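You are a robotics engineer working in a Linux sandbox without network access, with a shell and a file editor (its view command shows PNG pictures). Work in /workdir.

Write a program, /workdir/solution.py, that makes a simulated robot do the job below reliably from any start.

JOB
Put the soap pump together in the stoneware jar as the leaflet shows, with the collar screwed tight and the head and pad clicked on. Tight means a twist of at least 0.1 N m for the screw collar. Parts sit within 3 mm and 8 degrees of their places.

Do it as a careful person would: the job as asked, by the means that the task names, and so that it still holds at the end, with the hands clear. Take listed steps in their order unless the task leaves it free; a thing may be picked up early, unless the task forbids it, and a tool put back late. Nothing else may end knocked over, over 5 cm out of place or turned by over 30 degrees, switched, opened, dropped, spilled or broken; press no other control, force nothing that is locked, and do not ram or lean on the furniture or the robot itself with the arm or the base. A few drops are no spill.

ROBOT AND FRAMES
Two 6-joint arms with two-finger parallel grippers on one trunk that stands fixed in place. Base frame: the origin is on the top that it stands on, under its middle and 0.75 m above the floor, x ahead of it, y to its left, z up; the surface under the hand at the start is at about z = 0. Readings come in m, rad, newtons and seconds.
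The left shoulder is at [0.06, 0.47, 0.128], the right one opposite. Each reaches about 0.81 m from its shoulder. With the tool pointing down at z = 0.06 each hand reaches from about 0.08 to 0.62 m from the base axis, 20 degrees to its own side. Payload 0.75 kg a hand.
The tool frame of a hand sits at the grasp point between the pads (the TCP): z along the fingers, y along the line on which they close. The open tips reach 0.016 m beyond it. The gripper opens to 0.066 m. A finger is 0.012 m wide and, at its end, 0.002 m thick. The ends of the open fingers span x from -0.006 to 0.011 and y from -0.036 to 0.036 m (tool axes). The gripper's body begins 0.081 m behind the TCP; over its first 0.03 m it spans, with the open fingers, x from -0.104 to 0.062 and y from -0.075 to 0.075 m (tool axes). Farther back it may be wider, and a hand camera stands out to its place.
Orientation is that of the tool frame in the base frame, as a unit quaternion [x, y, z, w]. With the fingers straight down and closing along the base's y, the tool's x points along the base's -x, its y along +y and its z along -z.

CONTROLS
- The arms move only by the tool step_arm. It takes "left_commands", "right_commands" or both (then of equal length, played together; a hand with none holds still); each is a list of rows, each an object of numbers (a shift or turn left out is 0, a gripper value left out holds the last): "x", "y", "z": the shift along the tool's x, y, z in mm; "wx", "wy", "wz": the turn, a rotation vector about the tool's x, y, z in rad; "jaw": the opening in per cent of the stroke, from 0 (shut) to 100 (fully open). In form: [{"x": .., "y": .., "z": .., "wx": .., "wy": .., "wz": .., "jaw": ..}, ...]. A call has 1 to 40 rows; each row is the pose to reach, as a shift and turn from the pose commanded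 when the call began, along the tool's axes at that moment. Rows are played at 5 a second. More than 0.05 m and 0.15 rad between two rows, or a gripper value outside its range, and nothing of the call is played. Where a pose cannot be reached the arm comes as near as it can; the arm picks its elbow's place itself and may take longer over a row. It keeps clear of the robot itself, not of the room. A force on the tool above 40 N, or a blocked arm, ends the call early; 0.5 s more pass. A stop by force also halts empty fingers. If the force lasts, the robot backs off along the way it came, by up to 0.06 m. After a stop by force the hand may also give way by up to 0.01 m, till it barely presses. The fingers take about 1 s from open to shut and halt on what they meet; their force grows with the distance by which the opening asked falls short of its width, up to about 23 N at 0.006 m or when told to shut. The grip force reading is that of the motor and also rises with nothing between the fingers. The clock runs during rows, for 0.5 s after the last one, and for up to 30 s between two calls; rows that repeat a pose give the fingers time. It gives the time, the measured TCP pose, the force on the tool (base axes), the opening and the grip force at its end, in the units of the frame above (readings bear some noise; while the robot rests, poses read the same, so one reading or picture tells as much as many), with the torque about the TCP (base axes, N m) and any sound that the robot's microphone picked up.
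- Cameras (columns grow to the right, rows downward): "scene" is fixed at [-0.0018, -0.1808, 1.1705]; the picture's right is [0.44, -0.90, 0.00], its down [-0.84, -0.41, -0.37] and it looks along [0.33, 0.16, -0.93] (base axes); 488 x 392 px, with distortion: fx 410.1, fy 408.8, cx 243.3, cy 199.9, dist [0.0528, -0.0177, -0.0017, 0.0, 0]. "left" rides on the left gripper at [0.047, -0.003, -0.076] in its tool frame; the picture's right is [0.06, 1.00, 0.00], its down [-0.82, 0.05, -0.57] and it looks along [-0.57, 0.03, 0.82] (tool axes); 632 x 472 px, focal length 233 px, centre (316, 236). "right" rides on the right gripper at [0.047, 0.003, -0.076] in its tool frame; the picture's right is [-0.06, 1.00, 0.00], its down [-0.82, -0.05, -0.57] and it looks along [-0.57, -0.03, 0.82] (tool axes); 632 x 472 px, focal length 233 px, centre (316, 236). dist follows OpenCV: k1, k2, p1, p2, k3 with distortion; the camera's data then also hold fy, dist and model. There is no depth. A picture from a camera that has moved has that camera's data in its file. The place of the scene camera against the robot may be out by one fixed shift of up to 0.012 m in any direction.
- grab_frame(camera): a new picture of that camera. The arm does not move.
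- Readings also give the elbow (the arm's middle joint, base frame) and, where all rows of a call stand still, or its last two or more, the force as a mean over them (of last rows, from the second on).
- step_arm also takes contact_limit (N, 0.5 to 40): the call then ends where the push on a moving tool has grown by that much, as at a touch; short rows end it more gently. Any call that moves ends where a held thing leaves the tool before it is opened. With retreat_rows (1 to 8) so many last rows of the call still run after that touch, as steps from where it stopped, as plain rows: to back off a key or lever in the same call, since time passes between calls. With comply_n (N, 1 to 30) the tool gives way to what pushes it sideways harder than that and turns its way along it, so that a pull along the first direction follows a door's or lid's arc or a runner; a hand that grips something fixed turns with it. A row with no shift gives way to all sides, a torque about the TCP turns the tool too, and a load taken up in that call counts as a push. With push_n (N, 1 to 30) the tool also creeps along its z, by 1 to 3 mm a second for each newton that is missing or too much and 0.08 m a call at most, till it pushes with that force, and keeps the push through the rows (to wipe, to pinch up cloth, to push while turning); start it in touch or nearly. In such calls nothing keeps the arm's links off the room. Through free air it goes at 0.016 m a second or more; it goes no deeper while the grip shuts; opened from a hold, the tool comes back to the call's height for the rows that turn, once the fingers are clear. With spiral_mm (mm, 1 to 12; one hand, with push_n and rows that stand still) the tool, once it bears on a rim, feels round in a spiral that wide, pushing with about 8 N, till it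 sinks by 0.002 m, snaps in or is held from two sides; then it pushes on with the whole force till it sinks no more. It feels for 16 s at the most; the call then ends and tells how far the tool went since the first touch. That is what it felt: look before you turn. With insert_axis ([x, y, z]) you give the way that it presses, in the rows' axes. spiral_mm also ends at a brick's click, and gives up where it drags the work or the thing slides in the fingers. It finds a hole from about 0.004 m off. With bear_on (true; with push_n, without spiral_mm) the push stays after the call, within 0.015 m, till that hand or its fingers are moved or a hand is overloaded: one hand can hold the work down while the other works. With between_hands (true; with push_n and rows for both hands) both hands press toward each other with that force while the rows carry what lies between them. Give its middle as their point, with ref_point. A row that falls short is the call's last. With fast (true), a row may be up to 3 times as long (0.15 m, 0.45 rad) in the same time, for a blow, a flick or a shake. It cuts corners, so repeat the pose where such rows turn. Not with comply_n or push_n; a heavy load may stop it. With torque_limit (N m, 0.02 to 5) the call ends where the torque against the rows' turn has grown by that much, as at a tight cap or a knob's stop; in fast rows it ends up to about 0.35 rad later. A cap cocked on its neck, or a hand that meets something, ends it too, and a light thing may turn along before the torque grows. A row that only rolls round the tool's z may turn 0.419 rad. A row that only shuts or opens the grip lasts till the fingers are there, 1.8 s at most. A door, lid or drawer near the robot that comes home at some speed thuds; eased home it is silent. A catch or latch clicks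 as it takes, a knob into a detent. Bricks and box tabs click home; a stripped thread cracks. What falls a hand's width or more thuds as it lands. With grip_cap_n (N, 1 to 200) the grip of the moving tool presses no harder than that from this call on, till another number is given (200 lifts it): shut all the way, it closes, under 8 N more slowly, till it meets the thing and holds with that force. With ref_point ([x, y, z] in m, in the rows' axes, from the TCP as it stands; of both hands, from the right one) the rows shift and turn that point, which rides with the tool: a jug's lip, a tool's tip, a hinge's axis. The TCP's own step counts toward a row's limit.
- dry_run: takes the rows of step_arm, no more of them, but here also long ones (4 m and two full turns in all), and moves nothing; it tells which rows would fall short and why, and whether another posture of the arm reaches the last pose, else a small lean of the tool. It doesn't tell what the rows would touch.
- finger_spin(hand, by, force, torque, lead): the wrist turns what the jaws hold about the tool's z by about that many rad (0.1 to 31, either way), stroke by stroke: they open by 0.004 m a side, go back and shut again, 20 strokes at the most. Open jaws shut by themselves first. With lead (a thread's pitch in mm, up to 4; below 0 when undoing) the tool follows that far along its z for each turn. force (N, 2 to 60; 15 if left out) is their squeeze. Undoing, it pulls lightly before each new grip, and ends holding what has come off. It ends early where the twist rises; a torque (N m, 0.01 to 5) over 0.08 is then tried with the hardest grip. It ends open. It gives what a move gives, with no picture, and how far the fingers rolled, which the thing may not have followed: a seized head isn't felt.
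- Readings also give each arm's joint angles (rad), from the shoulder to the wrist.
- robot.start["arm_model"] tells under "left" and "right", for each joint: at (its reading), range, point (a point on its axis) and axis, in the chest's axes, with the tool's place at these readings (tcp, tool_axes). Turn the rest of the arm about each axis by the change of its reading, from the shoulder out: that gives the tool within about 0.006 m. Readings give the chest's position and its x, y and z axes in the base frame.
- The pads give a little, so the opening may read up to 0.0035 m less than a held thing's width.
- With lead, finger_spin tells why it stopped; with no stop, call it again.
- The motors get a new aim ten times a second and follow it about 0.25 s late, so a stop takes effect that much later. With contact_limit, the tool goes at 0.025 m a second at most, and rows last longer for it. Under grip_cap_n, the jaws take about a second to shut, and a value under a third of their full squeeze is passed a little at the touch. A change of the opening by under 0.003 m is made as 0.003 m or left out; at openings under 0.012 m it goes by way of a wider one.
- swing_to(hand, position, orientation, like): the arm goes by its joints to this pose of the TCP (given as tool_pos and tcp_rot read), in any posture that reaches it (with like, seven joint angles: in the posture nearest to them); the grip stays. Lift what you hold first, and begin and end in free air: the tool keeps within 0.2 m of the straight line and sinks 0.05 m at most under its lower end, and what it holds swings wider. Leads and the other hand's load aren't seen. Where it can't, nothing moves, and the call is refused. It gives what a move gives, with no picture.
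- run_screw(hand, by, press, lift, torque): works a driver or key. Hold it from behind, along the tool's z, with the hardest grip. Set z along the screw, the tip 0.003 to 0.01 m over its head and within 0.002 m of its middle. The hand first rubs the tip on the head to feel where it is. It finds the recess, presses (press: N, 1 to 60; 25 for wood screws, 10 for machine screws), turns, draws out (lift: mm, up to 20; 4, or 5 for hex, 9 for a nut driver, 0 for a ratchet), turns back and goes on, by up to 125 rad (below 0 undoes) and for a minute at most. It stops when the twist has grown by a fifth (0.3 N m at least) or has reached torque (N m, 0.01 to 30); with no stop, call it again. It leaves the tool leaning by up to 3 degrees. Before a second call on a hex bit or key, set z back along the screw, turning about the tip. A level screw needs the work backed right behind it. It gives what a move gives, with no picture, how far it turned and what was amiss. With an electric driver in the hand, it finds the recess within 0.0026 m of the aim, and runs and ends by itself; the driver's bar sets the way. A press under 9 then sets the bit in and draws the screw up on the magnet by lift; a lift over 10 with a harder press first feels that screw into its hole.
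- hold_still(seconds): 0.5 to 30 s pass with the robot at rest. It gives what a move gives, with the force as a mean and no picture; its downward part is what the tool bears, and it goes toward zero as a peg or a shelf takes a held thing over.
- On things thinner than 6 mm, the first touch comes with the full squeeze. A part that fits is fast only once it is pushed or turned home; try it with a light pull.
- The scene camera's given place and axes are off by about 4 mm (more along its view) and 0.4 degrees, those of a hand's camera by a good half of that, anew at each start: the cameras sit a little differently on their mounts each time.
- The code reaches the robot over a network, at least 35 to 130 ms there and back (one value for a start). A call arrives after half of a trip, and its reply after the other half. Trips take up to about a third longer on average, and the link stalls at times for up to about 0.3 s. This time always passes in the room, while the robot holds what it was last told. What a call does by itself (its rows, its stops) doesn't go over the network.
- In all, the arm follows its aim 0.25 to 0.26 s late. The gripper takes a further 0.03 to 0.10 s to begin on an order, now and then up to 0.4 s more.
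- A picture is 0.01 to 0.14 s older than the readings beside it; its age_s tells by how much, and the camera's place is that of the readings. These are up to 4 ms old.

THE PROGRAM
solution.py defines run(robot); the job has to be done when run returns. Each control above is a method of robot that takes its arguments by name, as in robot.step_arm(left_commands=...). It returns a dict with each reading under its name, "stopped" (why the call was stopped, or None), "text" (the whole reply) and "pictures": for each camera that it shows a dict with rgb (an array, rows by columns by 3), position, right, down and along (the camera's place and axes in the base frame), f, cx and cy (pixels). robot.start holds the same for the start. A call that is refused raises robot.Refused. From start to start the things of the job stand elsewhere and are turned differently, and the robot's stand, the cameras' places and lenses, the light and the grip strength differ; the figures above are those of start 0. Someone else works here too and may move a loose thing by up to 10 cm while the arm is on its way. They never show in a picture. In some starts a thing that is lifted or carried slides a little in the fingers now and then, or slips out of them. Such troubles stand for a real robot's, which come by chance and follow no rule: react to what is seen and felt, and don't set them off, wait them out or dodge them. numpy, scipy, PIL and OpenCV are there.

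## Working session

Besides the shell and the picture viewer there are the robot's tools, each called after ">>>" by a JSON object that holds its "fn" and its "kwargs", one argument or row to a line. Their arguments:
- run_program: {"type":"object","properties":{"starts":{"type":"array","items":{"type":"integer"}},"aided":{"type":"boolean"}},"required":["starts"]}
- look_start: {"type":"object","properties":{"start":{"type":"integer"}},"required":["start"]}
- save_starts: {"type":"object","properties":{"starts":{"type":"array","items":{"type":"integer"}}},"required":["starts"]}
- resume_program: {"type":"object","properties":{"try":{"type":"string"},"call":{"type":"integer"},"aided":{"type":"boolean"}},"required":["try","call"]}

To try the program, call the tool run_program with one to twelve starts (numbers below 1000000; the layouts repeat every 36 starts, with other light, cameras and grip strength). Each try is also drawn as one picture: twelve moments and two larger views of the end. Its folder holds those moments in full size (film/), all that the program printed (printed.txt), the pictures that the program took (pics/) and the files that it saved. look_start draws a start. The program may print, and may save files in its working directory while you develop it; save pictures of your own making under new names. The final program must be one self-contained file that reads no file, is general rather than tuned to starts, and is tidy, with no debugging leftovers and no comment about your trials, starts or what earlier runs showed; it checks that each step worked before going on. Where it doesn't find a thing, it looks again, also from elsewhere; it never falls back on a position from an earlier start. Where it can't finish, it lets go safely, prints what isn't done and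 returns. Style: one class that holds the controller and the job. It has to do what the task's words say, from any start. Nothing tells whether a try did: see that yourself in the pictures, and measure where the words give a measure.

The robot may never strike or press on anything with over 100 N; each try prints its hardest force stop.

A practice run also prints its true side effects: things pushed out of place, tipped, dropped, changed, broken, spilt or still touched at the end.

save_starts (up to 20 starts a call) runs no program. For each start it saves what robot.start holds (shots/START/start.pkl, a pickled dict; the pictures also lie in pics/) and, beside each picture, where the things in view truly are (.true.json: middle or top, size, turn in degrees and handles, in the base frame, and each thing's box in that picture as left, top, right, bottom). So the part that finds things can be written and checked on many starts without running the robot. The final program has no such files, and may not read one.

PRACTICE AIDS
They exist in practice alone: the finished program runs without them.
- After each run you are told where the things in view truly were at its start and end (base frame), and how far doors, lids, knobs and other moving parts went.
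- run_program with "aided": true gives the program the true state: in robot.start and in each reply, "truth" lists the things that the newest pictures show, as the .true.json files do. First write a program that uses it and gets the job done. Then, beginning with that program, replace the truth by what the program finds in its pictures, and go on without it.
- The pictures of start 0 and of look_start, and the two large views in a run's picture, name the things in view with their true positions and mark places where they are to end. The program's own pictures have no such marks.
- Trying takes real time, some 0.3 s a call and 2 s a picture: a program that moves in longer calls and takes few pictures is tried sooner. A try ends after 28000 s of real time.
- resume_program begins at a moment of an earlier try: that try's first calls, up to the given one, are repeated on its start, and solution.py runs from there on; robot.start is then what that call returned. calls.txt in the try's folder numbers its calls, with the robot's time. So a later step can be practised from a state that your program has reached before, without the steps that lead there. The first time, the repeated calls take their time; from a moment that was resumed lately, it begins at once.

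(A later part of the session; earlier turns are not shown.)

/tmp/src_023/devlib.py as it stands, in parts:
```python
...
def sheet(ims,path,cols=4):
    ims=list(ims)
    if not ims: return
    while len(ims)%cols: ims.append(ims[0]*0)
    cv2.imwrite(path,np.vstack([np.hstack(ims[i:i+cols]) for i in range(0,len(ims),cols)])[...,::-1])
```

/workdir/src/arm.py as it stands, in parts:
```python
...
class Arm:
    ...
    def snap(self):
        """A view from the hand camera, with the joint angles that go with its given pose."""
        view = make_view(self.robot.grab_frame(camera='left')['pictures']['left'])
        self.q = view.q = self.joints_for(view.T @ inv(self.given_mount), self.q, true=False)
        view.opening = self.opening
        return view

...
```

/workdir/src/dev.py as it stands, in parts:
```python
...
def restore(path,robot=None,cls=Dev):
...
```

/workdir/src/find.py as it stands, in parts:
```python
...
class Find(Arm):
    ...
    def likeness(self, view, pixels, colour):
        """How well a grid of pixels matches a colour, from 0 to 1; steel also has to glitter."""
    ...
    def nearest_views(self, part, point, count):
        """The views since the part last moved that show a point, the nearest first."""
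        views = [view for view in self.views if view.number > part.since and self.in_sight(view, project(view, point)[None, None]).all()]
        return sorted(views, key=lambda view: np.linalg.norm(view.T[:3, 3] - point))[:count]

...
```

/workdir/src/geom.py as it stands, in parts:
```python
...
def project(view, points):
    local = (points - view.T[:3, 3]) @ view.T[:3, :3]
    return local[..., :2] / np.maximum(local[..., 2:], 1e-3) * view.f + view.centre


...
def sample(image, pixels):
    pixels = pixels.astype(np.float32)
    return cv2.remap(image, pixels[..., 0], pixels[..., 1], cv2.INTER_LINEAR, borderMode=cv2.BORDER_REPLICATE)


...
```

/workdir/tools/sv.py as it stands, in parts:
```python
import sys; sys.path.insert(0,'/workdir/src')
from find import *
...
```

>>> {"fn": "run_program", "kwargs": {
  "starts": [1,29],
  "aided": true
}}

```text
start 1: the program ran to its end; ended at 2026 s after 905 calls; force stops 26, the hardest at 41 N; side effects: none; picture: runs/025_start1/film.png
truly, at the start (base frame, m): neck seal middle [0.265, 0.325, 0.013], turned -90.0 degrees; pump barrel middle [0.435, 0.33, 0.039], turned -90.0 degrees; dip tube middle [0.435, 0.27, 0.04], turned -90.0 degrees; valve ball middle [0.287, 0.206, 0.014], turned 138.0 degrees; pump spring middle [0.371, -0.016, 0.021], turned 158.0 degrees; piston middle [0.265, 0.005, 0.038], turned -90.0 degrees; guide ring middle [0.239, 0.224, 0.017], turned 100.0 degrees; lock sleeve middle [0.229, 0.161, 0.014], turned -47.0 degrees; screw collar middle [0.316, 0.064, 0.021], turned -107.0 degrees; spout head middle [0.454, 0.069, 0.016], turned 21.0 degrees; thumb pad middle [0.34, 0.325, 0.013], turned -90.0 degrees; white spray button middle [0.399, 0.446, 0.109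], slid to -0.0 (shut 0.0, open 0.005); spray hood middle [0.399, 0.446, 0.106], turned -25.0 degrees; blue spray button middle [0.461, 0.436, 0.124], slid to -0.0 (shut 0.0, open 0.005); spray top middle [0.399, 0.446, 0.053], turned -25.0 degrees; spray top middle [0.461, 0.436, 0.061], turned 20.0 degrees
truly, at the end (base frame, m): guide ring middle [0.374, 0.166, 0.137], turned 31.0 degrees; lock sleeve middle [0.369, 0.168, 0.154], turned -107.0 degrees; screw collar middle [0.375, 0.166, 0.126], turned 171.0 degrees; spout head middle [0.355, 0.171, 0.177], turned -104.0 degrees; thumb pad middle [0.34, 0.325, 0.013], turned -90.0 degrees; stoneware jar middle [0.375, 0.166, 0.066], turned -108.0 degrees; parts board middle [0.36, 0.17, 0.022], turned -90.0 degrees; bottle cap middle [0.3, -0.33, 0.081], turned -85.0 degrees; bottle cap middle [0.39, -0.335, 0.081], turned -95.0 degrees; blue spray button middle [0.461, 0.436, 0.124], slid to -0.0 (shut 0.0, open 0.005); white spray button middle [0.399, 0.446, 0.109], slid to -0.0 (shut 0.0, open 0.005); spray hood middle [0.399, 0.446, 0.106], turned -25.0 degrees; medium travel bottle middle [0.3, -0.33, 0.043], turned -85.0 degrees; spray top middle [0.461, 0.436, 0.061], turned 20.0 degrees; spray top middle [0.399, 0.446, 0.053], turned -25.0 degrees; medium travel bottle middle [0.39, -0.335, 0.043], turned -95.0 degrees
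truly, parts that move: white spray button slides from 0 (shut) to 5 (open) mm: -0 at the start, -0 to -0 on the way, -0 at the end; blue spray button slides from 0 (shut) to 5 (open) mm: -0 at the start, -0 to -0 on the way, -0 at the end; soap pump slides from 0 (shut) to 11 (open) mm: -0 at the start, -0 to -0 on the way, -0 at the end
Trying again, as the head is not home.
Trying again, as the head is not home.
Trying again, as the head is not home.
Trying again, as the head is not home.
Trying again, as the head is not home.
Trying again, as the head is not home.
Trying again, as the head is not home.
Trying again, as the head is not home.

start 29: the program ran to its end; ended at 2326 s after 970 calls; force stops 30, the hardest at 41 N; side effects: none; picture: runs/025_start29/film.png
truly, at the start (base frame, m): neck seal middle [0.215, 0.325, 0.013], turned -90.0 degrees; pump barrel middle [0.385, 0.33, 0.039], turned -90.0 degrees; dip tube middle [0.385, 0.27, 0.04], turned -90.0 degrees; valve ball middle [0.224, 0.174, 0.014], turned 157.0 degrees; pump spring middle [0.466, 0.076, 0.009], turned 85.0 degrees; piston middle [0.215, 0.005, 0.038], turned -90.0 degrees; guide ring middle [0.164, 0.11, 0.01], turned 20.0 degrees; lock sleeve middle [0.172, 0.199, 0.013], turned 79.0 degrees; screw collar middle [0.348, -0.036, 0.019], turned 55.0 degrees; spout head middle [0.448, 0.258, 0.015], turned -31.0 degrees; thumb pad middle [0.29, 0.325, 0.013], turned -90.0 degrees; bottle cap middle [0.34, -0.335, 0.081], turned -95.0 degrees; bottle cap middle [0.25, -0.33, 0.081], turned -85.0 degrees; white spray button middle [0.349, 0.446, 0.109], slid to -0.0 (shut 0.0, open 0.005); spray hood middle [0.349, 0.446, 0.106], turned -25.0 degrees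; blue spray button middle [0.411, 0.436, 0.124], slid to -0.0 (shut 0.0, open 0.005)
truly, at the end (base frame, m): guide ring middle [0.327, 0.173, 0.137], turned 8.0 degrees; lock sleeve middle [0.322, 0.174, 0.154], turned -102.0 degrees; screw collar middle [0.328, 0.174, 0.126], turned -29.0 degrees; spout head middle [0.308, 0.175, 0.177], turned -95.0 degrees; thumb pad middle [0.29, 0.325, 0.013], turned -90.0 degrees; stoneware jar middle [0.328, 0.174, 0.066], turned -96.0 degrees; parts board middle [0.31, 0.17, 0.022], turned -90.0 degrees; bottle cap middle [0.34, -0.335, 0.081], turned -95.0 degrees; bottle cap middle [0.25, -0.33, 0.081], turned -85.0 degrees; spray top middle [0.349, 0.446, 0.053], turned -25.0 degrees; medium travel bottle middle [0.34, -0.335, 0.043], turned -95.0 degrees; medium travel bottle middle [0.25, -0.33, 0.043], turned -85.0 degrees; tall spray bottle middle [0.411, 0.436, 0.053], turned 20.0 degrees; slim spray bottle middle [0.349, 0.446, 0.045], turned -25.0 degrees; soap pump middle [0.512, 0.451, 0.163], slid to -0.0 (shut 0.0, open 0.011); pump swivel middle [0.508, 0.451, 0.143], turned to 0.0 degrees (shut 0.0, open 360.0)
truly, parts that move: white spray button slides from 0 (shut) to 5 (open) mm: -0 at the start, -0 to -0 on the way, -0 at the end; blue spray button slides from 0 (shut) to 5 (open) mm: -0 at the start, -0 to -0 on the way, -0 at the end; soap pump slides from 0 (shut) to 11 (open) mm: -0 at the start, -0 to -0 on the way, -0 at the end; pump swivel turns from 0 (shut) to 360 (open) degrees: 0 at the start, 0 to 0 on the way, 0 at the end
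Trying again, as the fingers missed the spring.
Trying again, as the spring was not found.
Trying again, as the head is not home.
Trying again, as the head is not home.
Trying again, as the head is not home.
Trying again, as the head is not home.
Trying again, as the head is not home.
Trying again, as the head is not home.
Trying again, as the head is not home.
Trying again, as the head is not home.
```

```bash
cd /workdir; ls runs | tail -3; awk '/TROUBLE.*head is not home/{n++} n<1' runs/025_start1/log.txt | grep -v "search\|^     tip" | cut -c1-330 | head -150
```

```text
024_start0
025_start1
025_start29
  located seal [-114.8  154.5    0.7] tilt 2 looks +0 1s TRUE c[-115.  155.] foot 0 tilt 0 yaw -90.0
  located barrel [ 53.  160.3   0.6] tilt 2 looks +0 7s TRUE c[ 55. 160.] foot 0 tilt 0 yaw -90.0
  located tube [ 54.4 100.5   0.3] tilt 1 looks +0 2s TRUE c[ 55. 100.] foot 0 tilt 0 yaw -90.0
  located piston [-115.9 -166.     0.2] tilt 1 looks +0 3s TRUE c[-115. -165.] foot 0 tilt 0 yaw -90.0
  located guide [-141.7   54.3    0.6] tilt 3 looks +0 1s TRUE c[-141.   54.] foot 0 tilt 0 yaw 100.0
  located sleeve [-147.4   -4.9   14.6] tilt 177 looks +0 1s TRUE c[-151.   -9.] foot 0 tilt 0 yaw -47.0
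  located pad [-40.  154.7   0.3] tilt 1 looks +0 3s TRUE c[-40. 155.] foot 0 tilt 0 yaw -90.0
  located ball [-93.1  35.7   0. ] tilt 0 looks +0 1s TRUE c[-93.  36.] foot 0 tilt 0 yaw 138.0
  located spring [  -9.1 -186.8   28.5] tilt 177 looks +0 4s TRUE c[  -9. -186.] foot 0 tilt 0 yaw 158.0
  located collar [ -65.  -106.1    0.5] tilt 2 looks +0 2s TRUE c[ -64. -106.] foot 0 tilt 0 yaw -107.0
  located head [ 48.7 -91.7  14.7] tilt 91 looks +0 12s TRUE c[  74. -101.] foot -8 tilt 90 yaw 21.0
== ck begin 17
>> seal call 17 t=56 real 93
  plan seal lean 0 slant 2 
  confirm seal True [-0.5 -0.6 -0.7] tilt 0 0.54+0.64
  grasp gap 5.8 [0.2 0.  0.1] call 26
  in hand [-1.1  0.2  1. ] [ 0  0 -1] 0.57
  mouth [  0.  -0. 118.] 0.00 call 29
  led (-0.3 -1.5) (-0.4 -0.2) (-0.7 1.2) (1.4 0.6) (0.5 0.3) (-0.9 1.0) 2/4 3/5 4/8
  inspect seal True [  0.4  -0.5 114.7] tilt 1 yaw  0.61+0.60 n422 TRUE c[0. 0.] foot 114 tilt 1 yaw -97.0
  press seal call 43
  inspect seal True [  0.   -0.1 114.6] tilt 1 yaw  0.55+0.56 n470 TRUE c[0. 0.] foot 114 tilt 0 yaw -97.0
  press seal call 52
  inspect seal True [ -0.7   0.4 110.5] tilt 2 yaw  0.61+0.55 n429 TRUE c[0. 0.] foot 110 tilt 0 yaw -96.0
== ck seal 62
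>> barrel call 62 t=187 real 262
  plan barrel lean 0 slant 2 
  confirm barrel True [ 0.9 -1.  -0.5] tilt 0 0.65+0.68
  grasp gap 34.2 [-0.7  0.  -0.6] call 68
  in hand [0.6 0.9 0.3] [-1  0  0] 0.60
  mouth [ -0.5   0.1 121.7] 0.63 call 70
  led (-0.2 -0.4) (0.5 -0.1) 3/4 10/9 15/14 16/19 16/24 (1.1 0.1) (-0.1 0.5) 16/19 16/24 (0.8 -0.1) (0.4 -0.0) 16/19 16/24 (0.2 -0.2) (-0.5 0.8) 17/19 25/24 30/29 35/34 39/39 44/44 49/49 54/54 56/56
  inspect barrel True [-0.6 -0.  62.2] tilt 1 yaw  0.64+0.53 n268 TRUE c[0. 1.] foot 62 tilt 1 yaw -144.0
  press barrel call 101
     [109 step_arm] stopped in row 7 (left hand): the force on the tool passed its limit at 41 N (the readings are from after the stop); the commanded pose is now the measured one ['stopped in row 7 (left hand): the force on the tool passed its limit at 41 N (the readings are from after the ']
  inspect barrel True [-0.2 -0.2 62.6] tilt 0 yaw  0.63+0.56 n253 TRUE c[0. 1.] foot 62 tilt 0 yaw -144.0
== ck barrel 113
>> tube call 113 t=281 real 483
     bore [-117 -110 -111 -116 -116 -113  -89  -57] 
  plan tube lean 0 slant 1 
  confirm tube True [ 0.4 -0.4 -0.2] tilt 0 0.58+0.52
  grasp gap 17.9 [ 0.9  0.  -0.3] call 123
  in hand [-0.1  0.2  1.3] [0 0 0] 0.68
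  mouth [ -0.2   0.1 126.2] 0.62 call 125
  led (0.1 0.4) (0.5 1.2) 3/4 7/9 14/14 18/19 23/24 28/29 33/34 38/39 43/44 48/49 53/54 58/59 60/60
     bore [-112 -136 -128 -124 -127 -126 -100  -69] 0.26
  inspect tube True [ 0.  -0.8 15. ] tilt 0 yaw  0.52+-0.01 n73 TRUE c[-1.  1.] foot 15 tilt 2 yaw -92.0
== ck tube 145
>> ball call 145 t=341 real 551
  plan ball lean 30 slant 30 
  confirm ball True [-0.   0.5 -0. ] tilt 0 0.50+0.26
  grasp gap 12.2 [ 2.4 -0.   1.4] call 152
  in hand [1.1 0.1 1.3] [0 0 0] 0.55
  mouth [ -0.3   0.2 126.2] 0.78 call 155
  led (0.1 -0.4) (-0.5 -0.9) 4/4
     bore [ -60  -61  -63  -63  -75 -108 -103  -72] 0.75
  inspect ball True [-0.4  0.2 78. ] tilt 0 yaw  0.36+0.09 n29 TRUE c[0. 1.] foot 76 tilt 24 yaw 103.0
== ck ball 163
>> spring call 163 t=388 real 609
  plan spring lean -30 slant 27 
  confirm spring True [ 0.6 -1.8 -0.2] tilt 2 0.66+0.39
  grasp gap 17.9 [-3.   0.  -1.4] call 173
  in hand [-0.9 -0.2  1.9] [0 0 0] 0.69
  mouth [ -0.2   0.2 125.9] 0.70 call 175
  led (-2.0 -0.6) (-0.2 -0.5) 2/4 6/9 9/12 11/15
     bore [-77 -82 -83 -82 -81 -85 -90 -77] 0.23
  inspect spring True [ 0.2  0.2 81. ] tilt 0 yaw  0.36+0.12 n86 TRUE c[-1.  1.] foot 81 tilt 1 yaw -145.0
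== ck spring 186
>> piston call 186 t=441 real 691
  plan piston lean 0 slant 1 
  confirm piston True [ 0.8  0.5 -0.2] tilt 0 0.63+0.50
  grasp gap 10.6 [1.6 0.  2.6] call 196
  in hand [-0.3  0.2  0.1] [0 0 0] 0.63
  mouth [ -0.5   0.8 125.8] 0.61 call 199
  led (-1.1 0.2) (-0.7 1.1) (1.2 -0.3) (0.7 -0.1) (0.0 -0.2) 3/4 7/9 7/10 8/13 8/16
  inspect piston True [ -0.5   0.  118.6] tilt 1 yaw  0.60+0.60 n227 TRUE c[-1.  0.] foot 118 tilt 1 yaw -60.0
  press piston call 214
     [222 step_arm] stopped in row 6 (left hand): the force on the tool passed its limit at 40 N (the readings are from after the stop); the commanded pose is now the measured one ['stopped in row 6 (left hand): the force on the tool passed its limit at 40 N (the readings are from after the ']
  inspect piston True [ -1.    0.  109.6] tilt 1 yaw  0.66+0.44 n172 TRUE c[-1.  0.] foot 109 tilt 1 yaw -60.0
== ck piston 226
>> guide call 226 t=530 real 816
  plan guide lean 0 slant 3 
  confirm guide True [-0.   0.3 -0.5] tilt 0 0.56+0.78
  grasp gap 18.6 [-0.4  0.  -0.6] call 236
  in hand [0.7 0.  0.4] [0 0 0] 0.54
  mouth [ -1.2  -0.5 171.7] 0.62 call 239
  led (-1.4 0.3) (0.4 0.1) 3/4 9/9 14/14 20/19 24/24 28/29 34/34 39/39 44/44 47/48
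  inspect guide True [ -0.8   0.4 121.5] tilt 1 yaw  0.57+0.51 n295 TRUE c[-1.  0.] foot 121 tilt 0 yaw 48.0
== ck guide 256
>> collar call 256 t=594 real 935
  plan collar lean 0 slant 2 
  confirm collar False [ 1.7 -0.3 -0.5] tilt 0 0.05+0.00
  located collar [ -30.8 -154.4    0.9] tilt 2 looks +1 10s TRUE c[ -30. -154.] foot 0 tilt 0 yaw -116.0
  plan collar lean 0 slant 2 
  confirm collar True [ 0.7 -0.2 -0.9] tilt 0 0.66+0.69
  grasp gap 44.2 [-1.   0.   5.3] call 271
  in hand [ 0.6 -0.1 -0.5] [ 0 -1  0] 0.56
  mouth [ -1.8  -0.4 171.5] 0.52 call 274
  led (0.7 -0.9) (-0.7 -0.4) 1/4 8/9 12/14 19/19 23/24 28/29 33/34 38/39 43/44 48/49 53/54 56/58 60/61
  inspect collar True [ -0.3   0.1 111. ] tilt 0 yaw  0.68+0.59 n290 TRUE c[0. 0.] foot 112 tilt 0 yaw 14.0
  screw collar call 294
     twist 6/4 10/3 8/2 8/7
     twist 10/5 8/10 10/7 9/11 9/8 11/6 8/9 6/3 8/5 14/11 12/12 10/9 11/15 12/11 10/10 11/9
     twist 11/7 14/5 6/8 8/8 6/1 7/6 11/4 8/5 9/7 7/0 8/7 7/5 5/2 7/3 8/6 10/2 10/7 9/1 12/3 8/4 4/7 9/6 12/3 10/3 12/2 10/5 11/4 9/4 12/2 8/5 13/1 13/2 10/4 9/5 9/4 8/2 7/0 7/0 9/0
     twist 6/6 7/3 28/10 28/11
  inspect collar True [  0.5   0.6 104.2] tilt 1 yaw  0.73+0.55 n252 TRUE c[0. 0.] foot 106 tilt 0 yaw 171.0
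== ck collar 378
>> sleeve call 378 t=810 real 1555
     label 163 0.86
  front 163 TRUE -107.0
== ck front 381
  plan sleeve lean -15 slant 16 
  confirm sleeve True [ 0.2 -0.1 -0.6] tilt 0 0.64+0.77
  grasp gap 20.8 [ 0.5  0.  -0.5] call 387
  in hand [ 0.4 -0.1  0.2] [ 0  0 -2] 0.52
  mouth [ -1.5   0.  171.7] 0.69 call 389
  led (-0.3 0.6) (-0.5 1.2) (-0.4 0.9) (-0.1 0.5) 4/4 11/9 13/14 19/19 24/24 30/29
  inspect sleeve True [ -1.2   0.5 140.1] tilt 1 yaw 162 0.60+0.56 n222 TRUE c[-7.  3.] foot 140 tilt 0 yaw -108.0
== ck sleeve 404
>> head call 404 t=870 real 1647
  plan head lean 75 slant 23 
  confirm head True [ 1.6  0.2 -1.5] tilt 90 0.45+0.50
  plan head lean 75 slant 19 
  confirm head True [ 0.3 -0.   0.4] tilt 89 0.44+0.63
  grasp gap 22.7 [1.2 0.  1.1] call 416
  in hand [1.3 0.5 1.1] [ 2 -3 -2] 0.53
  mouth [ -1.5  -0.  170.9] 0.45 call 419
  led (0.2 -0.2) (-0.5 0.6) (1.3 -0.2) (-1.0 0.5) (0.3 0.2) 2/2
     shove [-0.1 -0.4 -2.8] turn [-0.5 -0.1  0.1] F [ 0.5 -1.1  5. ] T [-0.1  0.  -0.1] lag [-3 -7 -6 10  8 -9] gap 22.4
     shove [ 0.1 -0.9 -3.3] turn [-0.5 -0.   0.1] F [-2.4 -0.3  6.8] T [-0.1 -0.1  0.1] lag [-1 -9 -8 19 11 -8] gap 22.4
     shove [-0.1 -0.7 -6.2] turn [-0.2  0.1 -0.1] F [-0.6 -1.   7.7] T [0.  0.  0.1] lag [  0  -7 -10  22  14  -8] gap 22.4
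     shove [-0.2 -0.7 -8.9] turn [-0.2  0.  -0. ] F [ 1.9 -2.5  7.1] T [-0.1  0.1 -0. ] lag [  2  -7 -11  25  15  -8] gap 22.4
     shove [ -0.2  -0.8 -10.6] turn [-0.2 -0.3  0. ] F [ 1.  -0.9  7.6] T [-0.2  0.1 -0. ] lag [  4  -9 -11  29  15 -10] gap 22.4
     shove [ -0.2  -0.7 -11. ] turn [-0.3 -0.4  0. ] F [ 0.9 -2.2  9.8] T [-0.1  0.   0. ] lag [  6 -15 -12  34  15 -13] gap 22.4
     shove [ -0.2  -0.5 -12.1] turn [-0.4 -0.1 -0.1] F [-2.9 -0.1 12.2] T [-0.1 -0.1  0.1] lag [  7 -16 -15  39  20 -13] gap 22.4
     shove [ -0.1  -0.4 -12.5] turn [-0.4 -0.  -0.2] F [ 0.9 -1.6 15. ] T [-0.3  0.1 -0.1] lag [  8 -18 -19  42  26 -10] gap 22.4
     shove [ -0.1  -0.4 -12.6] turn [-0.4 -0.  -0.1] F [ 0.5 -1.3 16.6] T [-0.2  0.1 -0.1] lag [  9 -20 -23  45  32  -6] gap 22.4
     shove [  0.3  -0.  -13.1] turn [-0.4 -0.1 -0.1] F [ 0.4 -0.9 18.6] T [-0.2  0.1 -0.1] lag [  8 -22 -27  48  38  -4] gap 22.4
     shove [  0.3  -0.  -13.4] turn [-0.4 -0.3 -0.1] F [-0.1 -0.4 24. ] T [-0.1  0.1 -0.2] lag [  8 -25 -31  51  44  -5] gap 22.4
     shove [  0.2   0.  -13.5] turn [-0.5 -0.1  0.2] F [ 0.2 -0.5 25.9] T [-0.2  0.2 -0.2] lag [  7 -30 -31  59  46  -4] gap 22.4
     shove [  0.2  -0.  -13.5] turn [-0.5 -0.1  0.3] F [ 0.6  1.5 27.9] T [-0.2  0.3 -0.3] lag [  7 -35 -30  68  48  -4] gap 22.4
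     shove [  0.2  -0.  -13.5] turn [-0.5 -0.1  0.3] F [-1.6  0.7 30.2] T [-0.3  0.4 -0.2] lag [  7 -41 -28  77  49  -3] gap 22.4
     shove [  0.3   0.  -13.4] turn [-0.5 -0.1  0.3] F [ 1.8 -0.3 -0.3] T [0.2 0.  0.1] lag [ 0  8  2  3  0 -7] gap 22.4
  led 
  inspect head True [ -1.9   0.6 157.1] tilt 3 yaw -27 0.48+0.39 n438 TRUE c[15. -6.] foot 157 tilt 3 yaw 63.0
  turn_to_front head call 447
  inspect head True [ -0.7   1.3 156.9] tilt 1 yaw 165 0.50+0.47 n417 TRUE c[-19.   5.] foot 157 tilt 2 yaw -106.0
  press head call 460
     [465 step_arm] None ['heard: snap']
     [467 step_arm] stopped in row 6 (left hand): the force on the tool passed its limit at 40 N (the readings are from after the stop); the commanded pose is now the measured one ['stopped in row 6 (left hand): the force on the tool passed its limit at 40 N (the readings are from after the ']
```

```bash
cd /workdir
grep -h -o "heard: [a-z ,]*" runs/025_*/log.txt | sort | uniq -c; awk '/press head call 460/{f=1} f' runs/025_start1/log.txt | head -30 | cut -c1-170; grep -A11 "press seal call 43\|press barrel\|press piston" runs/025_start1/log.txt | grep "tip\|press" | cut -c1-90; tail -2 runs/025_start1/log.txt
```

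```text
      2 heard: snap
  press head call 460
     tip [ -0.5   0.8 201.2] F [ 5.7 -4.7  3. ] tz -0.13 q5 -2.63 gap 13.4
     tip [ -0.3   0.6 187.6] F [ 1.2 -0.5  2. ] tz -0.09 q5 -2.63 gap 13.4
     tip [ -0.6   1.1 186.8] F [ 1.6 -0.5  8.1] tz -0.06 q5 -2.62 gap 13.4
     tip [ -0.9   0.8 186.5] F [ 0.8 -0.3 16. ] tz -0.02 q5 -2.62 gap 13.4
     [465 step_arm] None ['heard: snap']
     tip [ -1.    0.5 183. ] F [ 1.3 -0.2 22. ] tz -0.02 q5 -2.62 gap 13.4
     tip [ -0.6   0.  182.7] F [ 1.   0.4 33.4] tz -0.04 q5 -2.62 gap 13.4
     [467 step_arm] stopped in row 6 (left hand): the force on the tool passed its limit at 40 N (the readings are from after the stop); the commanded pose is now the mea
     tip [ -0.8   0.2 183.1] F [-2.7  1.5  0.8] tz -0.01 q5 -2.62 gap 13.4
     tip [ -0.6   0.4 203.6] F [-4.5  3.4 -2.8] tz 0.10 q5 -2.62 gap 13.4
  inspect head True [  0.    0.9 153.3] tilt 2 yaw 165 0.55+0.41 n385 TRUE c[-19.   6.] foot 154 tilt 0 yaw -106.0
  press head call 471
     tip [ -0.9   1.3 197.3] F [ 5.  -4.6  2.1] tz 0.07 q5 -2.23 gap 13.1
     tip [ -0.7   1.  184.6] F [ 4.7 -5.5  1.9] tz 0.03 q5 -2.23 gap 13.1
     tip [ -2.    1.2 183.3] F [-0.2 -0.3  5.6] tz -0.05 q5 -2.23 gap 13.1
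     tip [ -1.5   0.8 183.1] F [ 0.   0.7 16.1] tz -0.04 q5 -2.22 gap 13.1
     tip [ -1.4   0.7 183. ] F [ 0.6 -0.2 24.8] tz -0.03 q5 -2.22 gap 13.1
     tip [ -1.7   0.3 182.7] F [-0.4  0.  32.6] tz 0.01 q5 -2.22 gap 13.1
     [478 step_arm] stopped in row 8 (left hand): the force on the tool passed its limit at 40 N (the readings are from after the stop); the commanded pose is now the mea
     tip [ -1.8   0.6 183.1] F [-2.   2.4  0.9] tz -0.04 q5 -2.22 gap 13.1
     tip [ -1.    0.6 204.4] F [-4.7  3.9 -3.2] tz 0.09 q5 -2.22 gap 13.1
  inspect head True [ -1.3  -0.5 154.4] tilt 2 yaw 164 0.55+0.36 n352 TRUE c[-19.   6.] foot 154 tilt 0 yaw -106.0
  press head call 482
     tip [ -0.5   0.2 196.3] F [ 5.4 -5.   2.4] tz -0.03 q5 0.09 gap 13.4
     tip [ -0.6  -0.1 185.5] F [ 4.4 -5.3  2.2] tz 0.00 q5 0.09 gap 13.4
     tip [ -1.9   0.6 183.3] F [0.3 0.7 5.9] tz -0.03 q5 0.09 gap 13.4
     tip [ -1.9   0.7 183. ] F [-0.7  0.3 14.2] tz 0.02 q5 0.09 gap 13.4
     tip [ -1.5   0.8 182.7] F [ 2.5 -0.8 25.6] tz -0.03 q5 0.09 gap 13.4
     tip [ -1.8   1.  182.6] F [-1.6  2.5 30.1] tz 0.00 q5 0.09 gap 13.4
  press seal call 43
     tip [  0.3  -0.2 135.1] F [ 0.1 -1.3  3.4] tz -0.06 q5 -1.06 gap 30.1
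     tip [ -0.    0.6 123.4] F [ 2.6 -0.5  2.6] tz -0.03 q5 -1.06 gap 30.1
     tip [  0.1   0.7 119.5] F [-1.7  3.1  6.6] tz -0.05 q5 -1.05 gap 30.1
     tip [  0.5   0.6 119.4] F [ 2.7 -0.3 18.9] tz -0.07 q5 -1.05 gap 30.1
     tip [  0.9   0.1 138.9] F [ 0.  -0.3 -3.3] tz 0.05 q5 -1.05 gap 30.1
  press seal call 52
     tip [ -0.4  -0.5 134.8] F [0.3 1.1 1.6] tz -0.07 q5 -2.63 gap 30.1
     tip [ -0.4  -0.7 127.6] F [ 3.6 -1.8 10.8] tz -0.05 q5 -2.63 gap 29.8
     tip [ -0.5  -0.6 127.6] F [ 3.2 -2.3 13. ] tz -0.02 q5 -2.63 gap 29.8
     tip [ -1.3  -0.2 124.2] F [ 0.  -0.1 12.5] tz -0.10 q5 -2.63 gap 29.8
  press barrel call 101
     tip [ -0.1   1.1 136.3] F [ 0.  -0.4  1.7] tz 0.00 q5 -1.05 gap 26.9
     tip [ -0.1   0.7 127.7] F [-0.8  0.7  3.8] tz -0.02 q5 -1.06 gap 27.2
     tip [ -0.1   0.8 127.5] F [ 3.1 -1.2 17.3] tz -0.03 q5 -1.06 gap 27.2
     tip [ -0.1   0.8 127.4] F [ 1.6 -0.9 24.3] tz -0.02 q5 -1.06 gap 27.2
     tip [ -0.1   0.8 127.4] F [ 2.8  0.  33.6] tz -0.04 q5 -1.06 gap 27.2
     tip [ -0.1   0.7 127.6] F [ 1.4 -1.9  4.5] tz 0.01 q5 -1.06 gap 27.2
     tip [  1.   -0.4 158.1] F [ 0.  -0.8 -3.4] tz 0.08 q5 -1.06 gap 26.9
  press piston call 214
     tip [ -1.8   0.6 192.1] F [ 5.8 -4.6  1.9] tz 0.01 q5 1.28 gap 3.5
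     tip [ -1.2  -0.7 181.7] F [ 2.7 -2.3  9.2] tz -0.05 q5 1.29 gap 3.5
     tip [ -1.8  -1.4 179.2] F [ 2.1 -1.7 12.7] tz -0.04 q5 1.29 gap 3.5
     tip [ -2.5  -1.3 173. ] F [ 2.4 -1.5 20. ] tz -0.03 q5 1.29 gap 3.5
     tip [ -1.8  -1.1 172.5] F [ 4.6 -2.9 35.6] tz -0.05 q5 1.29 gap 3.5
     tip [ -2.   -0.9 172.7] F [-0.4  0.6  0.1] tz -0.01 q5 1.29 gap 3.5
     tip [ -0.3  -0.4 192.4] F [-5.5  3.1 -2.2] tz -0.01 q5 1.28 gap 3.5
== ck fail 905
end call 905 real 5408 cpu 94 {'swing_to': 3, 'grab_frame': 83, 'step_arm': 5229}
```

```bash
cd /workdir; awk '/TROUBLE.*head is not home/{n++} n<1' runs/025_start29/log.txt | grep -v "^     tip\|^== \|^  located.*looks +0" | awk '/press head/{k++} k<2' | cut -c1-200 | sed 's/stopped in row.*at \(4.\) N.*/STOP \1/' | awk 'NR>10'
```

```text
     search collar 44+34=58 28+37=43 21+39=38 23+45=38
     search collar 29+39=45 29+31=41 22+46=37 26+26=36
     search collar 68+38=86 23+43=44 23+46=38 20+41=38
  located collar [  18.2 -201.8   -0.9] tilt 16 looks +3 70s TRUE c[  18. -206.] foot -9 tilt 13 yaw 55.0
     search head 44+61=72 31+43=49 26+52=43 15+38=31
     search head 52+63=81 35+37=50 23+46=39 20+31=32
  located head [140.2 103.3   4.5] tilt 74 looks +1 40s TRUE c[118.  88.] foot -11 tilt 71 yaw -31.0
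>> seal call 28 t=159 real 194
  plan seal lean 0 slant 2 
  confirm seal True [-0.5 -0.7 -0.6] tilt 0 0.60+0.69
  grasp gap 5.5 [1.1 0.  0.5] call 38
  in hand [-1.9  0.   0.9] [ 0 -1 -1] 0.65
  mouth [  0.   0. 118.] 0.00 call 40
  led (0.4 0.2) (-0.8 -0.1) (-0.9 0.0) (-0.3 -0.6) (-0.3 -0.3) 3/4 3/5 4/8
  inspect seal True [  0.3  -0.3 114.7] tilt 3 yaw  0.65+0.57 n397 TRUE c[0. 0.] foot 113 tilt 2 yaw 22.0
  press seal call 53
  inspect seal True [  0.1  -0.  110.6] tilt 1 yaw  0.65+0.51 n430 TRUE c[0. 0.] foot 110 tilt 0 yaw 22.0
>> barrel call 63 t=246 real 311
  plan barrel lean 0 slant 1 
  confirm barrel True [ 0.6 -0.9 -0.6] tilt 0 0.64+0.71
  grasp gap 34.3 [ 0.5  0.  -0.8] call 69
  in hand [-0.1  1.  -0.2] [-1  1  0] 0.67
  mouth [  0.   -0.4 122. ] 0.59 call 71
  led (-0.2 -0.6) (-0.3 -0.1) 5/4 9/9 13/14 19/19 24/24 29/29 34/34 39/39 44/44 49/49 54/54 56/56
  inspect barrel True [-0.3 -0.6 62.3] tilt 1 yaw  0.66+0.49 n262 TRUE c[0. 0.] foot 62 tilt 0 yaw -102.0
  press barrel call 90
  inspect barrel True [-0.1 -0.4 62.4] tilt 0 yaw  0.66+0.36 n249 TRUE c[0. 0.] foot 62 tilt 0 yaw -102.0
>> tube call 100 t=325 real 441
     bore [-111 -109 -113 -117 -118 -119  -93  -57] 
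  plan tube lean 0 slant 2 
  confirm tube True [ 0.7  0.6 -0.2] tilt 0 0.62+0.45
  grasp gap 18.1 [-0.3  0.  -0.4] call 108
  in hand [-1.6  0.8  0.7] [-1  0  0] 0.75
  mouth [ -0.5  -0.1 126.1] 0.67 call 110
  led (-0.8 -0.1) (-0.0 -0.4) 6/4 9/9 14/14 19/19 24/24 27/29 33/34 39/39 43/44 48/49 53/54 59/59
     bore [-126 -138 -136 -126 -125 -123 -105  -79] 0.29
  inspect tube True [-0.6 -0.2 15. ] tilt 0 yaw  0.57+-0.00 n71 TRUE c[0. 0.] foot 15 tilt 0 yaw -144.0
>> ball call 129 t=379 real 510
  plan ball lean -15 slant 15 
  confirm ball True [ 0.6 -0.1 -0. ] tilt 0 0.57+0.30
  grasp gap 12.2 [-1.5 -0.   0.5] call 139
  in hand [-0.5  0.1  0.2] [0 0 0] 0.57
  mouth [ -0.2   0.3 126.6] 0.74 call 142
  led (-0.8 -0.4) (-0.7 -0.4) 2/1
     bore [ -59  -63  -65  -66  -75 -125 -126  -77] 0.74
  inspect ball True [-0.3 -0.  78. ] tilt 0 yaw  0.46+0.08 n28 TRUE c[0. 0.] foot 75 tilt 46 yaw -150.0
>> spring call 150 t=422 real 573
  plan spring lean 0 slant 6 
  confirm spring True [-0.9 -0.3  0.9] tilt 13 0.45+0.20
  grasp gap 0.0 [-3.3  0.   1.4] call 159
!! TROUBLE call 159 RuntimeError: the fingers missed the spring < ['fetch', 'grasp'] TRUE c[131. -97.] foot -9 tilt 90 yaw 86.0
     search spring 
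     search spring 52+36=60 52+28=54 45+28=49 50+14=45
     search spring 50+32=64 48+43=57 47+23=48 49+15=44
     search spring 48+45=69 64+20=64 42+33=53 29+21=37
  located spring [125.3 -96.7  -5.7] tilt 8 looks +3 28s TRUE c[133. -97.] foot -9 tilt 90 yaw 87.0
  plan spring lean 30 slant 24 
  confirm spring True [ 0.8 -2.6  1.5] tilt 18 0.37+0.35
  plan spring lean 15 slant 5 
  confirm spring False [0.7 1.5 0. ] tilt 27 0.41+0.20
     search spring 54+14=50 34+47=47 50+9=44 34+19=32
     search spring 38+28=42 60+-9=33 43+2=33 47+4=27
     search spring 37+42=55 42+3=39 48+-1=35 35+15=32
     search spring 41+39=60 65+-2=59 44+3=42 35+16=39
     search spring 73+-1=68 40+46=62 45+3=43 46+-5=38
     search spring 79+-1=76 40+46=63 44+3=42 45+-4=38
     search spring 80+-2=76 58+16=63 41+42=62 40+7=41
     search spring 70+0=67 40+44=62 47+7=47 39+6=40
     search spring 69+0=66 41+48=64 43+14=48 39+6=40
     search spring 41+48=64 54+14=58 47+9=42 39+1=37
     search spring 35+46=57 43+14=48 46+9=42 26+14=31
     search spring 36+46=59 46+10=48 49+1=47 26+13=32
!! TROUBLE call 203 RuntimeError: the spring was not found < ['fetch', 'locate'] TRUE c[133. -97.] foot -9 tilt 90 yaw 87.0
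     search spring 38+48=61 49+12=52 52+-5=47 41+10=40
     search spring 51+56=76 39+10=41 43+1=41 46+5=39
  located spring [119.4 -96.8   5.1] tilt 96 looks +1 20s TRUE c[133. -97.] foot -9 tilt 90 yaw 87.0
  plan spring lean 75 slant 9 
  confirm spring True [-0.   0.1 -0.8] tilt 92 0.57+0.52
  grasp gap 17.9 [-0.1  0.   0. ] call 216
  in hand [-1.2  0.3  0.5] [ 0 -1  0] 0.70
  mouth [ -0.1  -0.3 126.7] 0.63 call 220
  led (0.7 1.7) (1.3 1.2) (0.4 0.4) 1/4 2/9 (-0.2 0.3) 2/5 10/10 14/14
     bore [-83 -87 -87 -90 -90 -86 -93 -80] 0.39
  inspect spring True [-0.5 -0.2 81. ] tilt 0 yaw  0.41+0.12 n71 TRUE c[0. 1.] foot 81 tilt 179 yaw 136.0
>> piston call 235 t=731 real 893
  plan piston lean 0 slant 1 
  confirm piston True [ 0.7  0.6 -0.1] tilt 0 0.67+0.44
  grasp gap 10.6 [-1.2  0.  -1.5] call 241
  in hand [-0.4  0.2  0.1] [0 0 0] 0.67
  mouth [  0.1   1.  126.6] 0.68 call 244
  led (-0.8 0.3) (-0.1 0.0) 3/4 6/9 6/10 8/13 8/16
  inspect piston True [  0.2   0.1 119.1] tilt 1 yaw  0.66+0.38 n216 TRUE c[ 0. -1.] foot 118 tilt 1 yaw -50.0
  press piston call 256
  inspect piston True [ -0.5   0.1 109.3] tilt 1 yaw  0.67+0.51 n161 TRUE c[0. 0.] foot 109 tilt 1 yaw -50.0
>> guide call 267 t=805 real 993
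  plan guide lean 0 slant 6 
  confirm guide True [-1.2  0.1 -3.9] tilt 7 0.68+0.72
  plan guide lean 0 slant 7 
  confirm guide True [-0.1 -0.1  0.3] tilt 7 0.64+0.71
  grasp gap 18.6 [-0.6  0.   0.5] call 278
  in hand [-0.7  0.1  1.1] [ 0 -1  0] 0.55
  mouth [  0.3  -0.2 171.3] 0.64 call 280
  led (0.9 0.4) (0.0 -0.1) 5/4 10/9 15/14 20/19 24/24 30/29 33/34 39/39 44/44 48/48
  inspect guide True [ -0.6   0.  121.1] tilt 1 yaw  0.59+0.70 n274 TRUE c[-1. -1.] foot 121 tilt 0 yaw 39.0
>> collar call 297 t=863 real 1081
  plan collar lean 30 slant 14 
  confirm collar True [ 0.6  0.4 -0.2] tilt 16 0.69+0.61
  grasp gap 43.6 [-0.2  0.   1.2] call 307
  in hand [ 2.6 -0.  -0.3] [0 3 0] 0.60
  mouth [ -0.7  -1.2 171.4] 0.66 call 310
  led (-0.7 0.6) (-0.2 0.7) 2/4 8/9 12/14 18/19 23/24 27/29 33/34 38/39 43/44 46/49 53/54 56/58 56/61 56/64 (-0.8 1.3) (-0.7 2.3) 54/58 54/61 (-0.7 0.5) (-0.1 1.4) 55/57 55/58 56/61 57/64
  inspect collar True [ -0.6   0.9 114.4] tilt 9 yaw  0.72+0.65 n309 TRUE c[ 1. -1.] foot 110 tilt 9 yaw 86.0
  screw collar call 342
     twist 6/6 8/0 7/0 6/2
     twist 6/5 2/5 7/2 3/-2 5/0 5/2 6/3 4/1 8/1 8/2 10/2 10/6 7/5 6/3 9/6 8/5
     twist 8/5 14/7 6/6 10/4 9/4 8/5 11/2 7/2 11/5 5/0 8/2 6/6 6/8 10/2 11/10 10/4
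     twist 8/8 12/2 10/3 9/4 5/5 6/4 11/5 5/1 8/4 9/3 5/4 10/1 6/1 7/2 7/2 8/4 8/2 4/-1 4/2 6/0 7/0 8/0 7/1 10/0 8/0 13/-2 6/-5 7/-3 8/-4 4/-2 12/-3 12/0 8/-1 12/-2
     twist 14/3 23/1 28/9
  inspect collar True [ -0.1  -0.1 105.1] tilt 0 yaw  0.73+0.50 n260 TRUE c[0. 0.] foot 105 tilt 0 yaw -29.0
>> sleeve call 445 t=1114 real 1786
     label 174 0.89
  front 174 TRUE -97.0
  plan sleeve lean 15 slant 12 
  confirm sleeve True [ 0.3  0.2 -0.5] tilt 25 0.79+0.78
  grasp gap 20.5 [-0.2  0.  -0.7] call 456
  in hand [-0.1  0.3 -1.1] [-2 -2  2] 0.56
  mouth [ -0.1  -0.9 171.4] 0.70 call 459
  led (0.1 0.0) (0.2 -0.2) 4/4 10/9 14/14 19/19 24/24 29/29
  inspect sleeve True [  0.9   0.5 140.6] tilt 1 yaw 174 0.70+0.64 n155 TRUE c[-5.  1.] foot 140 tilt 0 yaw -97.0
>> head call 472 t=1176 real 1888
  plan head lean 60 slant 22 
  confirm head True [ 0.  -0.8  0.3] tilt 72 0.52+0.47
  grasp gap 22.6 [ 0.9  0.  -0.6] call 480
  in hand [0.2 0.1 0.3] [-1  1  1] 0.54
  mouth [  0.5  -0.1 171.4] 0.58 call 483
  led (0.7 -0.0) (-1.1 1.8) (-0.2 -1.6) (-0.5 0.6) (-0.8 0.5) (0.5 -1.8) 3/3
     shove [ 0.5 -0.4 -5.5] turn [-0.  -0.1  0. ] F [-0.1 -0.5  2.9] T [ 0.   0.  -0.1] lag [  2   4   8   4 -12  -5] gap 22.6
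     shove [ 0.6 -0.2 -6.9] turn [-0.2 -0.3  0.1] F [ 1.2 -1.4  4.7] T [0.1 0.1 0. ] lag [ 0  3  3  1 -9 -4] gap 22.6
     shove [ 0.2  0.1 -9.3] turn [-0.  -0.3 -0.2] F [ 1.1 -1.5  4.6] T [0.1 0.  0. ] lag [  1   1   5  -5 -11  -3] gap 22.6
     shove [  0.4  -0.1 -12. ] turn [ 0.2 -0.3 -0.1] F [0.2 0.1 5.6] T [-0.  -0.1 -0.1] lag [  1   1   5 -12 -10  -3] gap 22.6
     shove [  0.2  -0.  -12.8] turn [-0.  -0.5  0. ] F [ 2.3 -2.4  9. ] T [ 0.1 -0.  -0.1] lag [  1   0   2 -20  -7  -3] gap 22.6
     shove [  0.1   0.4 -13.5] turn [-0.2 -0.4  0.1] F [ 1.8 -2.8 11. ] T [ 0.1 -0.2  0. ] lag [  1  -5   1 -24  -5  -1] gap 22.6
     shove [ -0.    0.4 -13.9] turn [-0.2 -0.4  0.1] F [ 2.5 -2.2 13.3] T [ 0.2 -0.1 -0.1] lag [  0  -9  -2 -29  -1   0] gap 22.6
     [498 step_arm] None ['heard: snap']
     shove [ -0.    0.1 -16.8] turn [-0.  -0.2  0. ] F [ 2.8 -2.8 12.5] T [ 0.2 -0.2 -0. ] lag [ -1  -9  -3 -31  -1   0] gap 22.6
     shove [ -0.1   0.2 -18.4] turn [-0.  -0.1  0.1] F [ 2.3 -3.  16.5] T [ 0.1 -0.1 -0.1] lag [ -2 -11  -6 -33   2  -3] gap 22.6
     shove [  0.1   0.5 -18.6] turn [-0.1 -0.5  0.2] F [ 2.4 -4.8 19.5] T [ 0.2 -0.   0. ] lag [ -3 -15  -8 -39   6  -2] gap 22.6
     shove [ -0.    0.5 -18.7] turn [-0.1 -0.5  0.1] F [ 2.  -2.3 21.3] T [ 0.2 -0.2 -0. ] lag [ -4 -20 -10 -46  11  -1] gap 22.6
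     shove [  0.    0.9 -20.2] turn [ 0.  -0.4 -0.1] F [ 3.  -2.4 23. ] T [ 0.2 -0.3 -0. ] lag [ -4 -24  -7 -53  10  -1] gap 22.5
     shove [ -0.1   0.8 -20.5] turn [ 0.  -0.4 -0.1] F [ 2.3 -0.8 25.9] T [ 0.3 -0.1  0. ] lag [ -5 -30  -6 -60  13  -3] gap 22.5
     shove [ -0.1   0.7 -20.7] turn [ 0.  -0.4 -0.1] F [ 0.4  3.3 28.4] T [ 0.2 -0.2 -0.2] lag [ -5 -35  -6 -67  15  -5] gap 22.6
     shove [  0.    0.5 -20.8] turn [-0.  -0.4 -0.1] F [ 1.3  0.3 31.4] T [ 0.5 -0.2  0. ] lag [ -6 -41  -7 -74  18  -7] gap 22.6
     shove [  0.    0.5 -20.3] turn [ 0.  -0.5 -0.1] F [-0.9  1.6  0.8] T [ 0.  -0.1 -0. ] lag [-1 17 15  2 -7 -2] gap 22.5
  led 
  inspect head True [  0.2  -0.1 154.3] tilt 2 yaw 114 0.52+0.51 n424 TRUE c[-7. 18.] foot 154 tilt 1 yaw -156.0
  turn_to_front head call 512
  inspect head True [ -0.5  -0.1 153.9] tilt 3 yaw 174 0.53+0.57 n400 TRUE c[-20.   2.] foot 153 tilt 2 yaw -96.0
  press head call 524
  inspect head True [ -0.6  -0.  153.7] tilt 2 yaw 175 0.58+0.52 n371 TRUE c[-20.   2.] foot 153 tilt 1 yaw -95.0
```

```bash
cd /workdir
head -24 runs/025_start29/log.txt | cut -c1-150 | grep -v "^  located.*looks +0" | head -14; grep "located" runs/025_start29/log.txt | head -11 | cut -c1-120 | grep spring; python -c "
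import cv2,numpy as np
a=cv2.imread('runs/025_start29/sheet0.png'); print(a.shape); cv2.imwrite('/tmp/a.png',a[520:1040])"
```

```text
     search seal 70+55=97
     search barrel 66+41=86 40+9=38 26+34=38
     search tube 61+66=93
     search piston 64+57=90 34+54=45 19+23=29 23+11=12
     search guide 52+59=80
     search sleeve 66+64=95
     search pad 62+67=95 50+17=47
     search ball 53+45=75 58+29=72 44+23=55 39+28=52
     search spring 47+51=71 43+12=46 40+12=40 31+22=39
     search collar 35+33=48 23+41=41 21+41=39 18+45=36
     search collar 44+34=58 28+37=43 21+39=38 23+45=38
     search collar 29+39=45 29+31=41 22+46=37 26+26=36
     search collar 68+38=86 23+43=44 23+46=38 20+41=38
  located collar [  18.2 -201.8   -0.9] tilt 16 looks +3 70s TRUE c[  18. -206.] foot -9 tilt 13 yaw 55.0
  located spring [132.2 -92.5  -6.1] tilt 6 looks +0 5s TRUE c[136. -94.] foot -9 tilt 90 yaw 85.0
(1040, 1560, 3)
```

View /tmp/a.png

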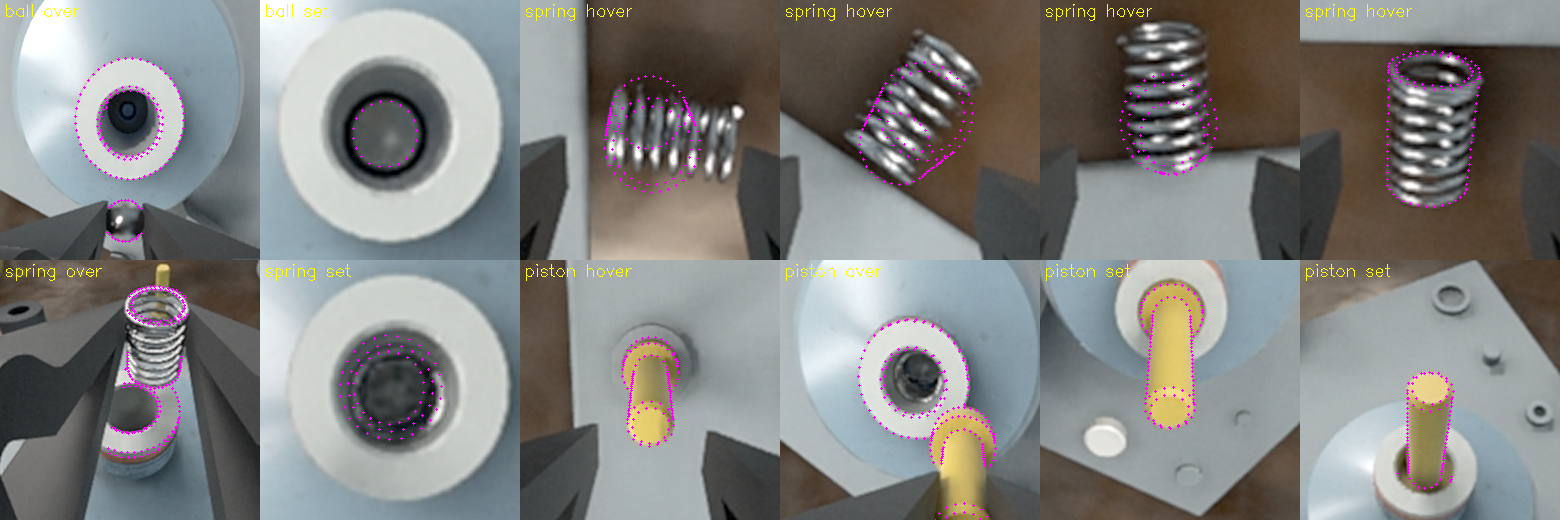

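```bash
cd /workdir; export OMP_NUM_THREADS=1 OPENBLAS_NUM_THREADS=1; cat tools/sv.py | head -30; cat > /tmp/s.py <<'E'
import sys; sys.path.insert(0,'/workdir/src')
from dev import *
ims=[];ms=[];m2=[]
def show(s,v,c):
    u=project(v,c); h=.035/np.linalg.norm(c-v.T[:3,3])*v.f
    g=np.stack(np.meshgrid(*[np.linspace(-h,h,200)]*2),-1)+u
    ims.append(sample(v.rgb,g)); ms.append(np.repeat((s.likeness(v,g,'steel')*255).astype(np.uint8)[...,None],3,2))
s=restore('runs/025_start29/ck_trouble203.pkl'); c=s.jar.T[:3,3]+(.133,-.097,.002)
for v in s.nearest_views(s.parts['spring'],c,9)[::2]: show(s,v,c)
s=restore('runs/025_start29/ck_begin.pkl')
for v in s.nearest_views(s.parts['spring'],c,3): show(s,v,c)
sheet(ims+ms,'/tmp/a.png',len(ims))
E
python /tmp/s.py
```

```text
import sys; sys.path.insert(0,'/workdir/src')
from find import *
from devlib import *
def load(path,cls=Find):
    d,truth,D=pickle.load(open(path,'rb')); s=object.__new__(cls); s.__dict__.update(d); s.board.shape=BOARD
    for v in s.views: v.image=cv2.GaussianBlur(np.sqrt(v.rgb.astype(np.float32)+4)*16,(0,0),.7); v.glitter=glitter_of(v.image); v.covered=None
    s.true={n:Record(c=apply(D,np.array(truth[t]['centre'])),tilt=truth[t]['tilt'],yaw=truth[t]['yaw']) for n,t in NAMES.items() if t in truth}
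    s.parts={r[0]:make_part(*r) for r in STEPS}; s.random=np.random.default_rng(0); s.white=s.board_colour(s.views[0])
    return s
```

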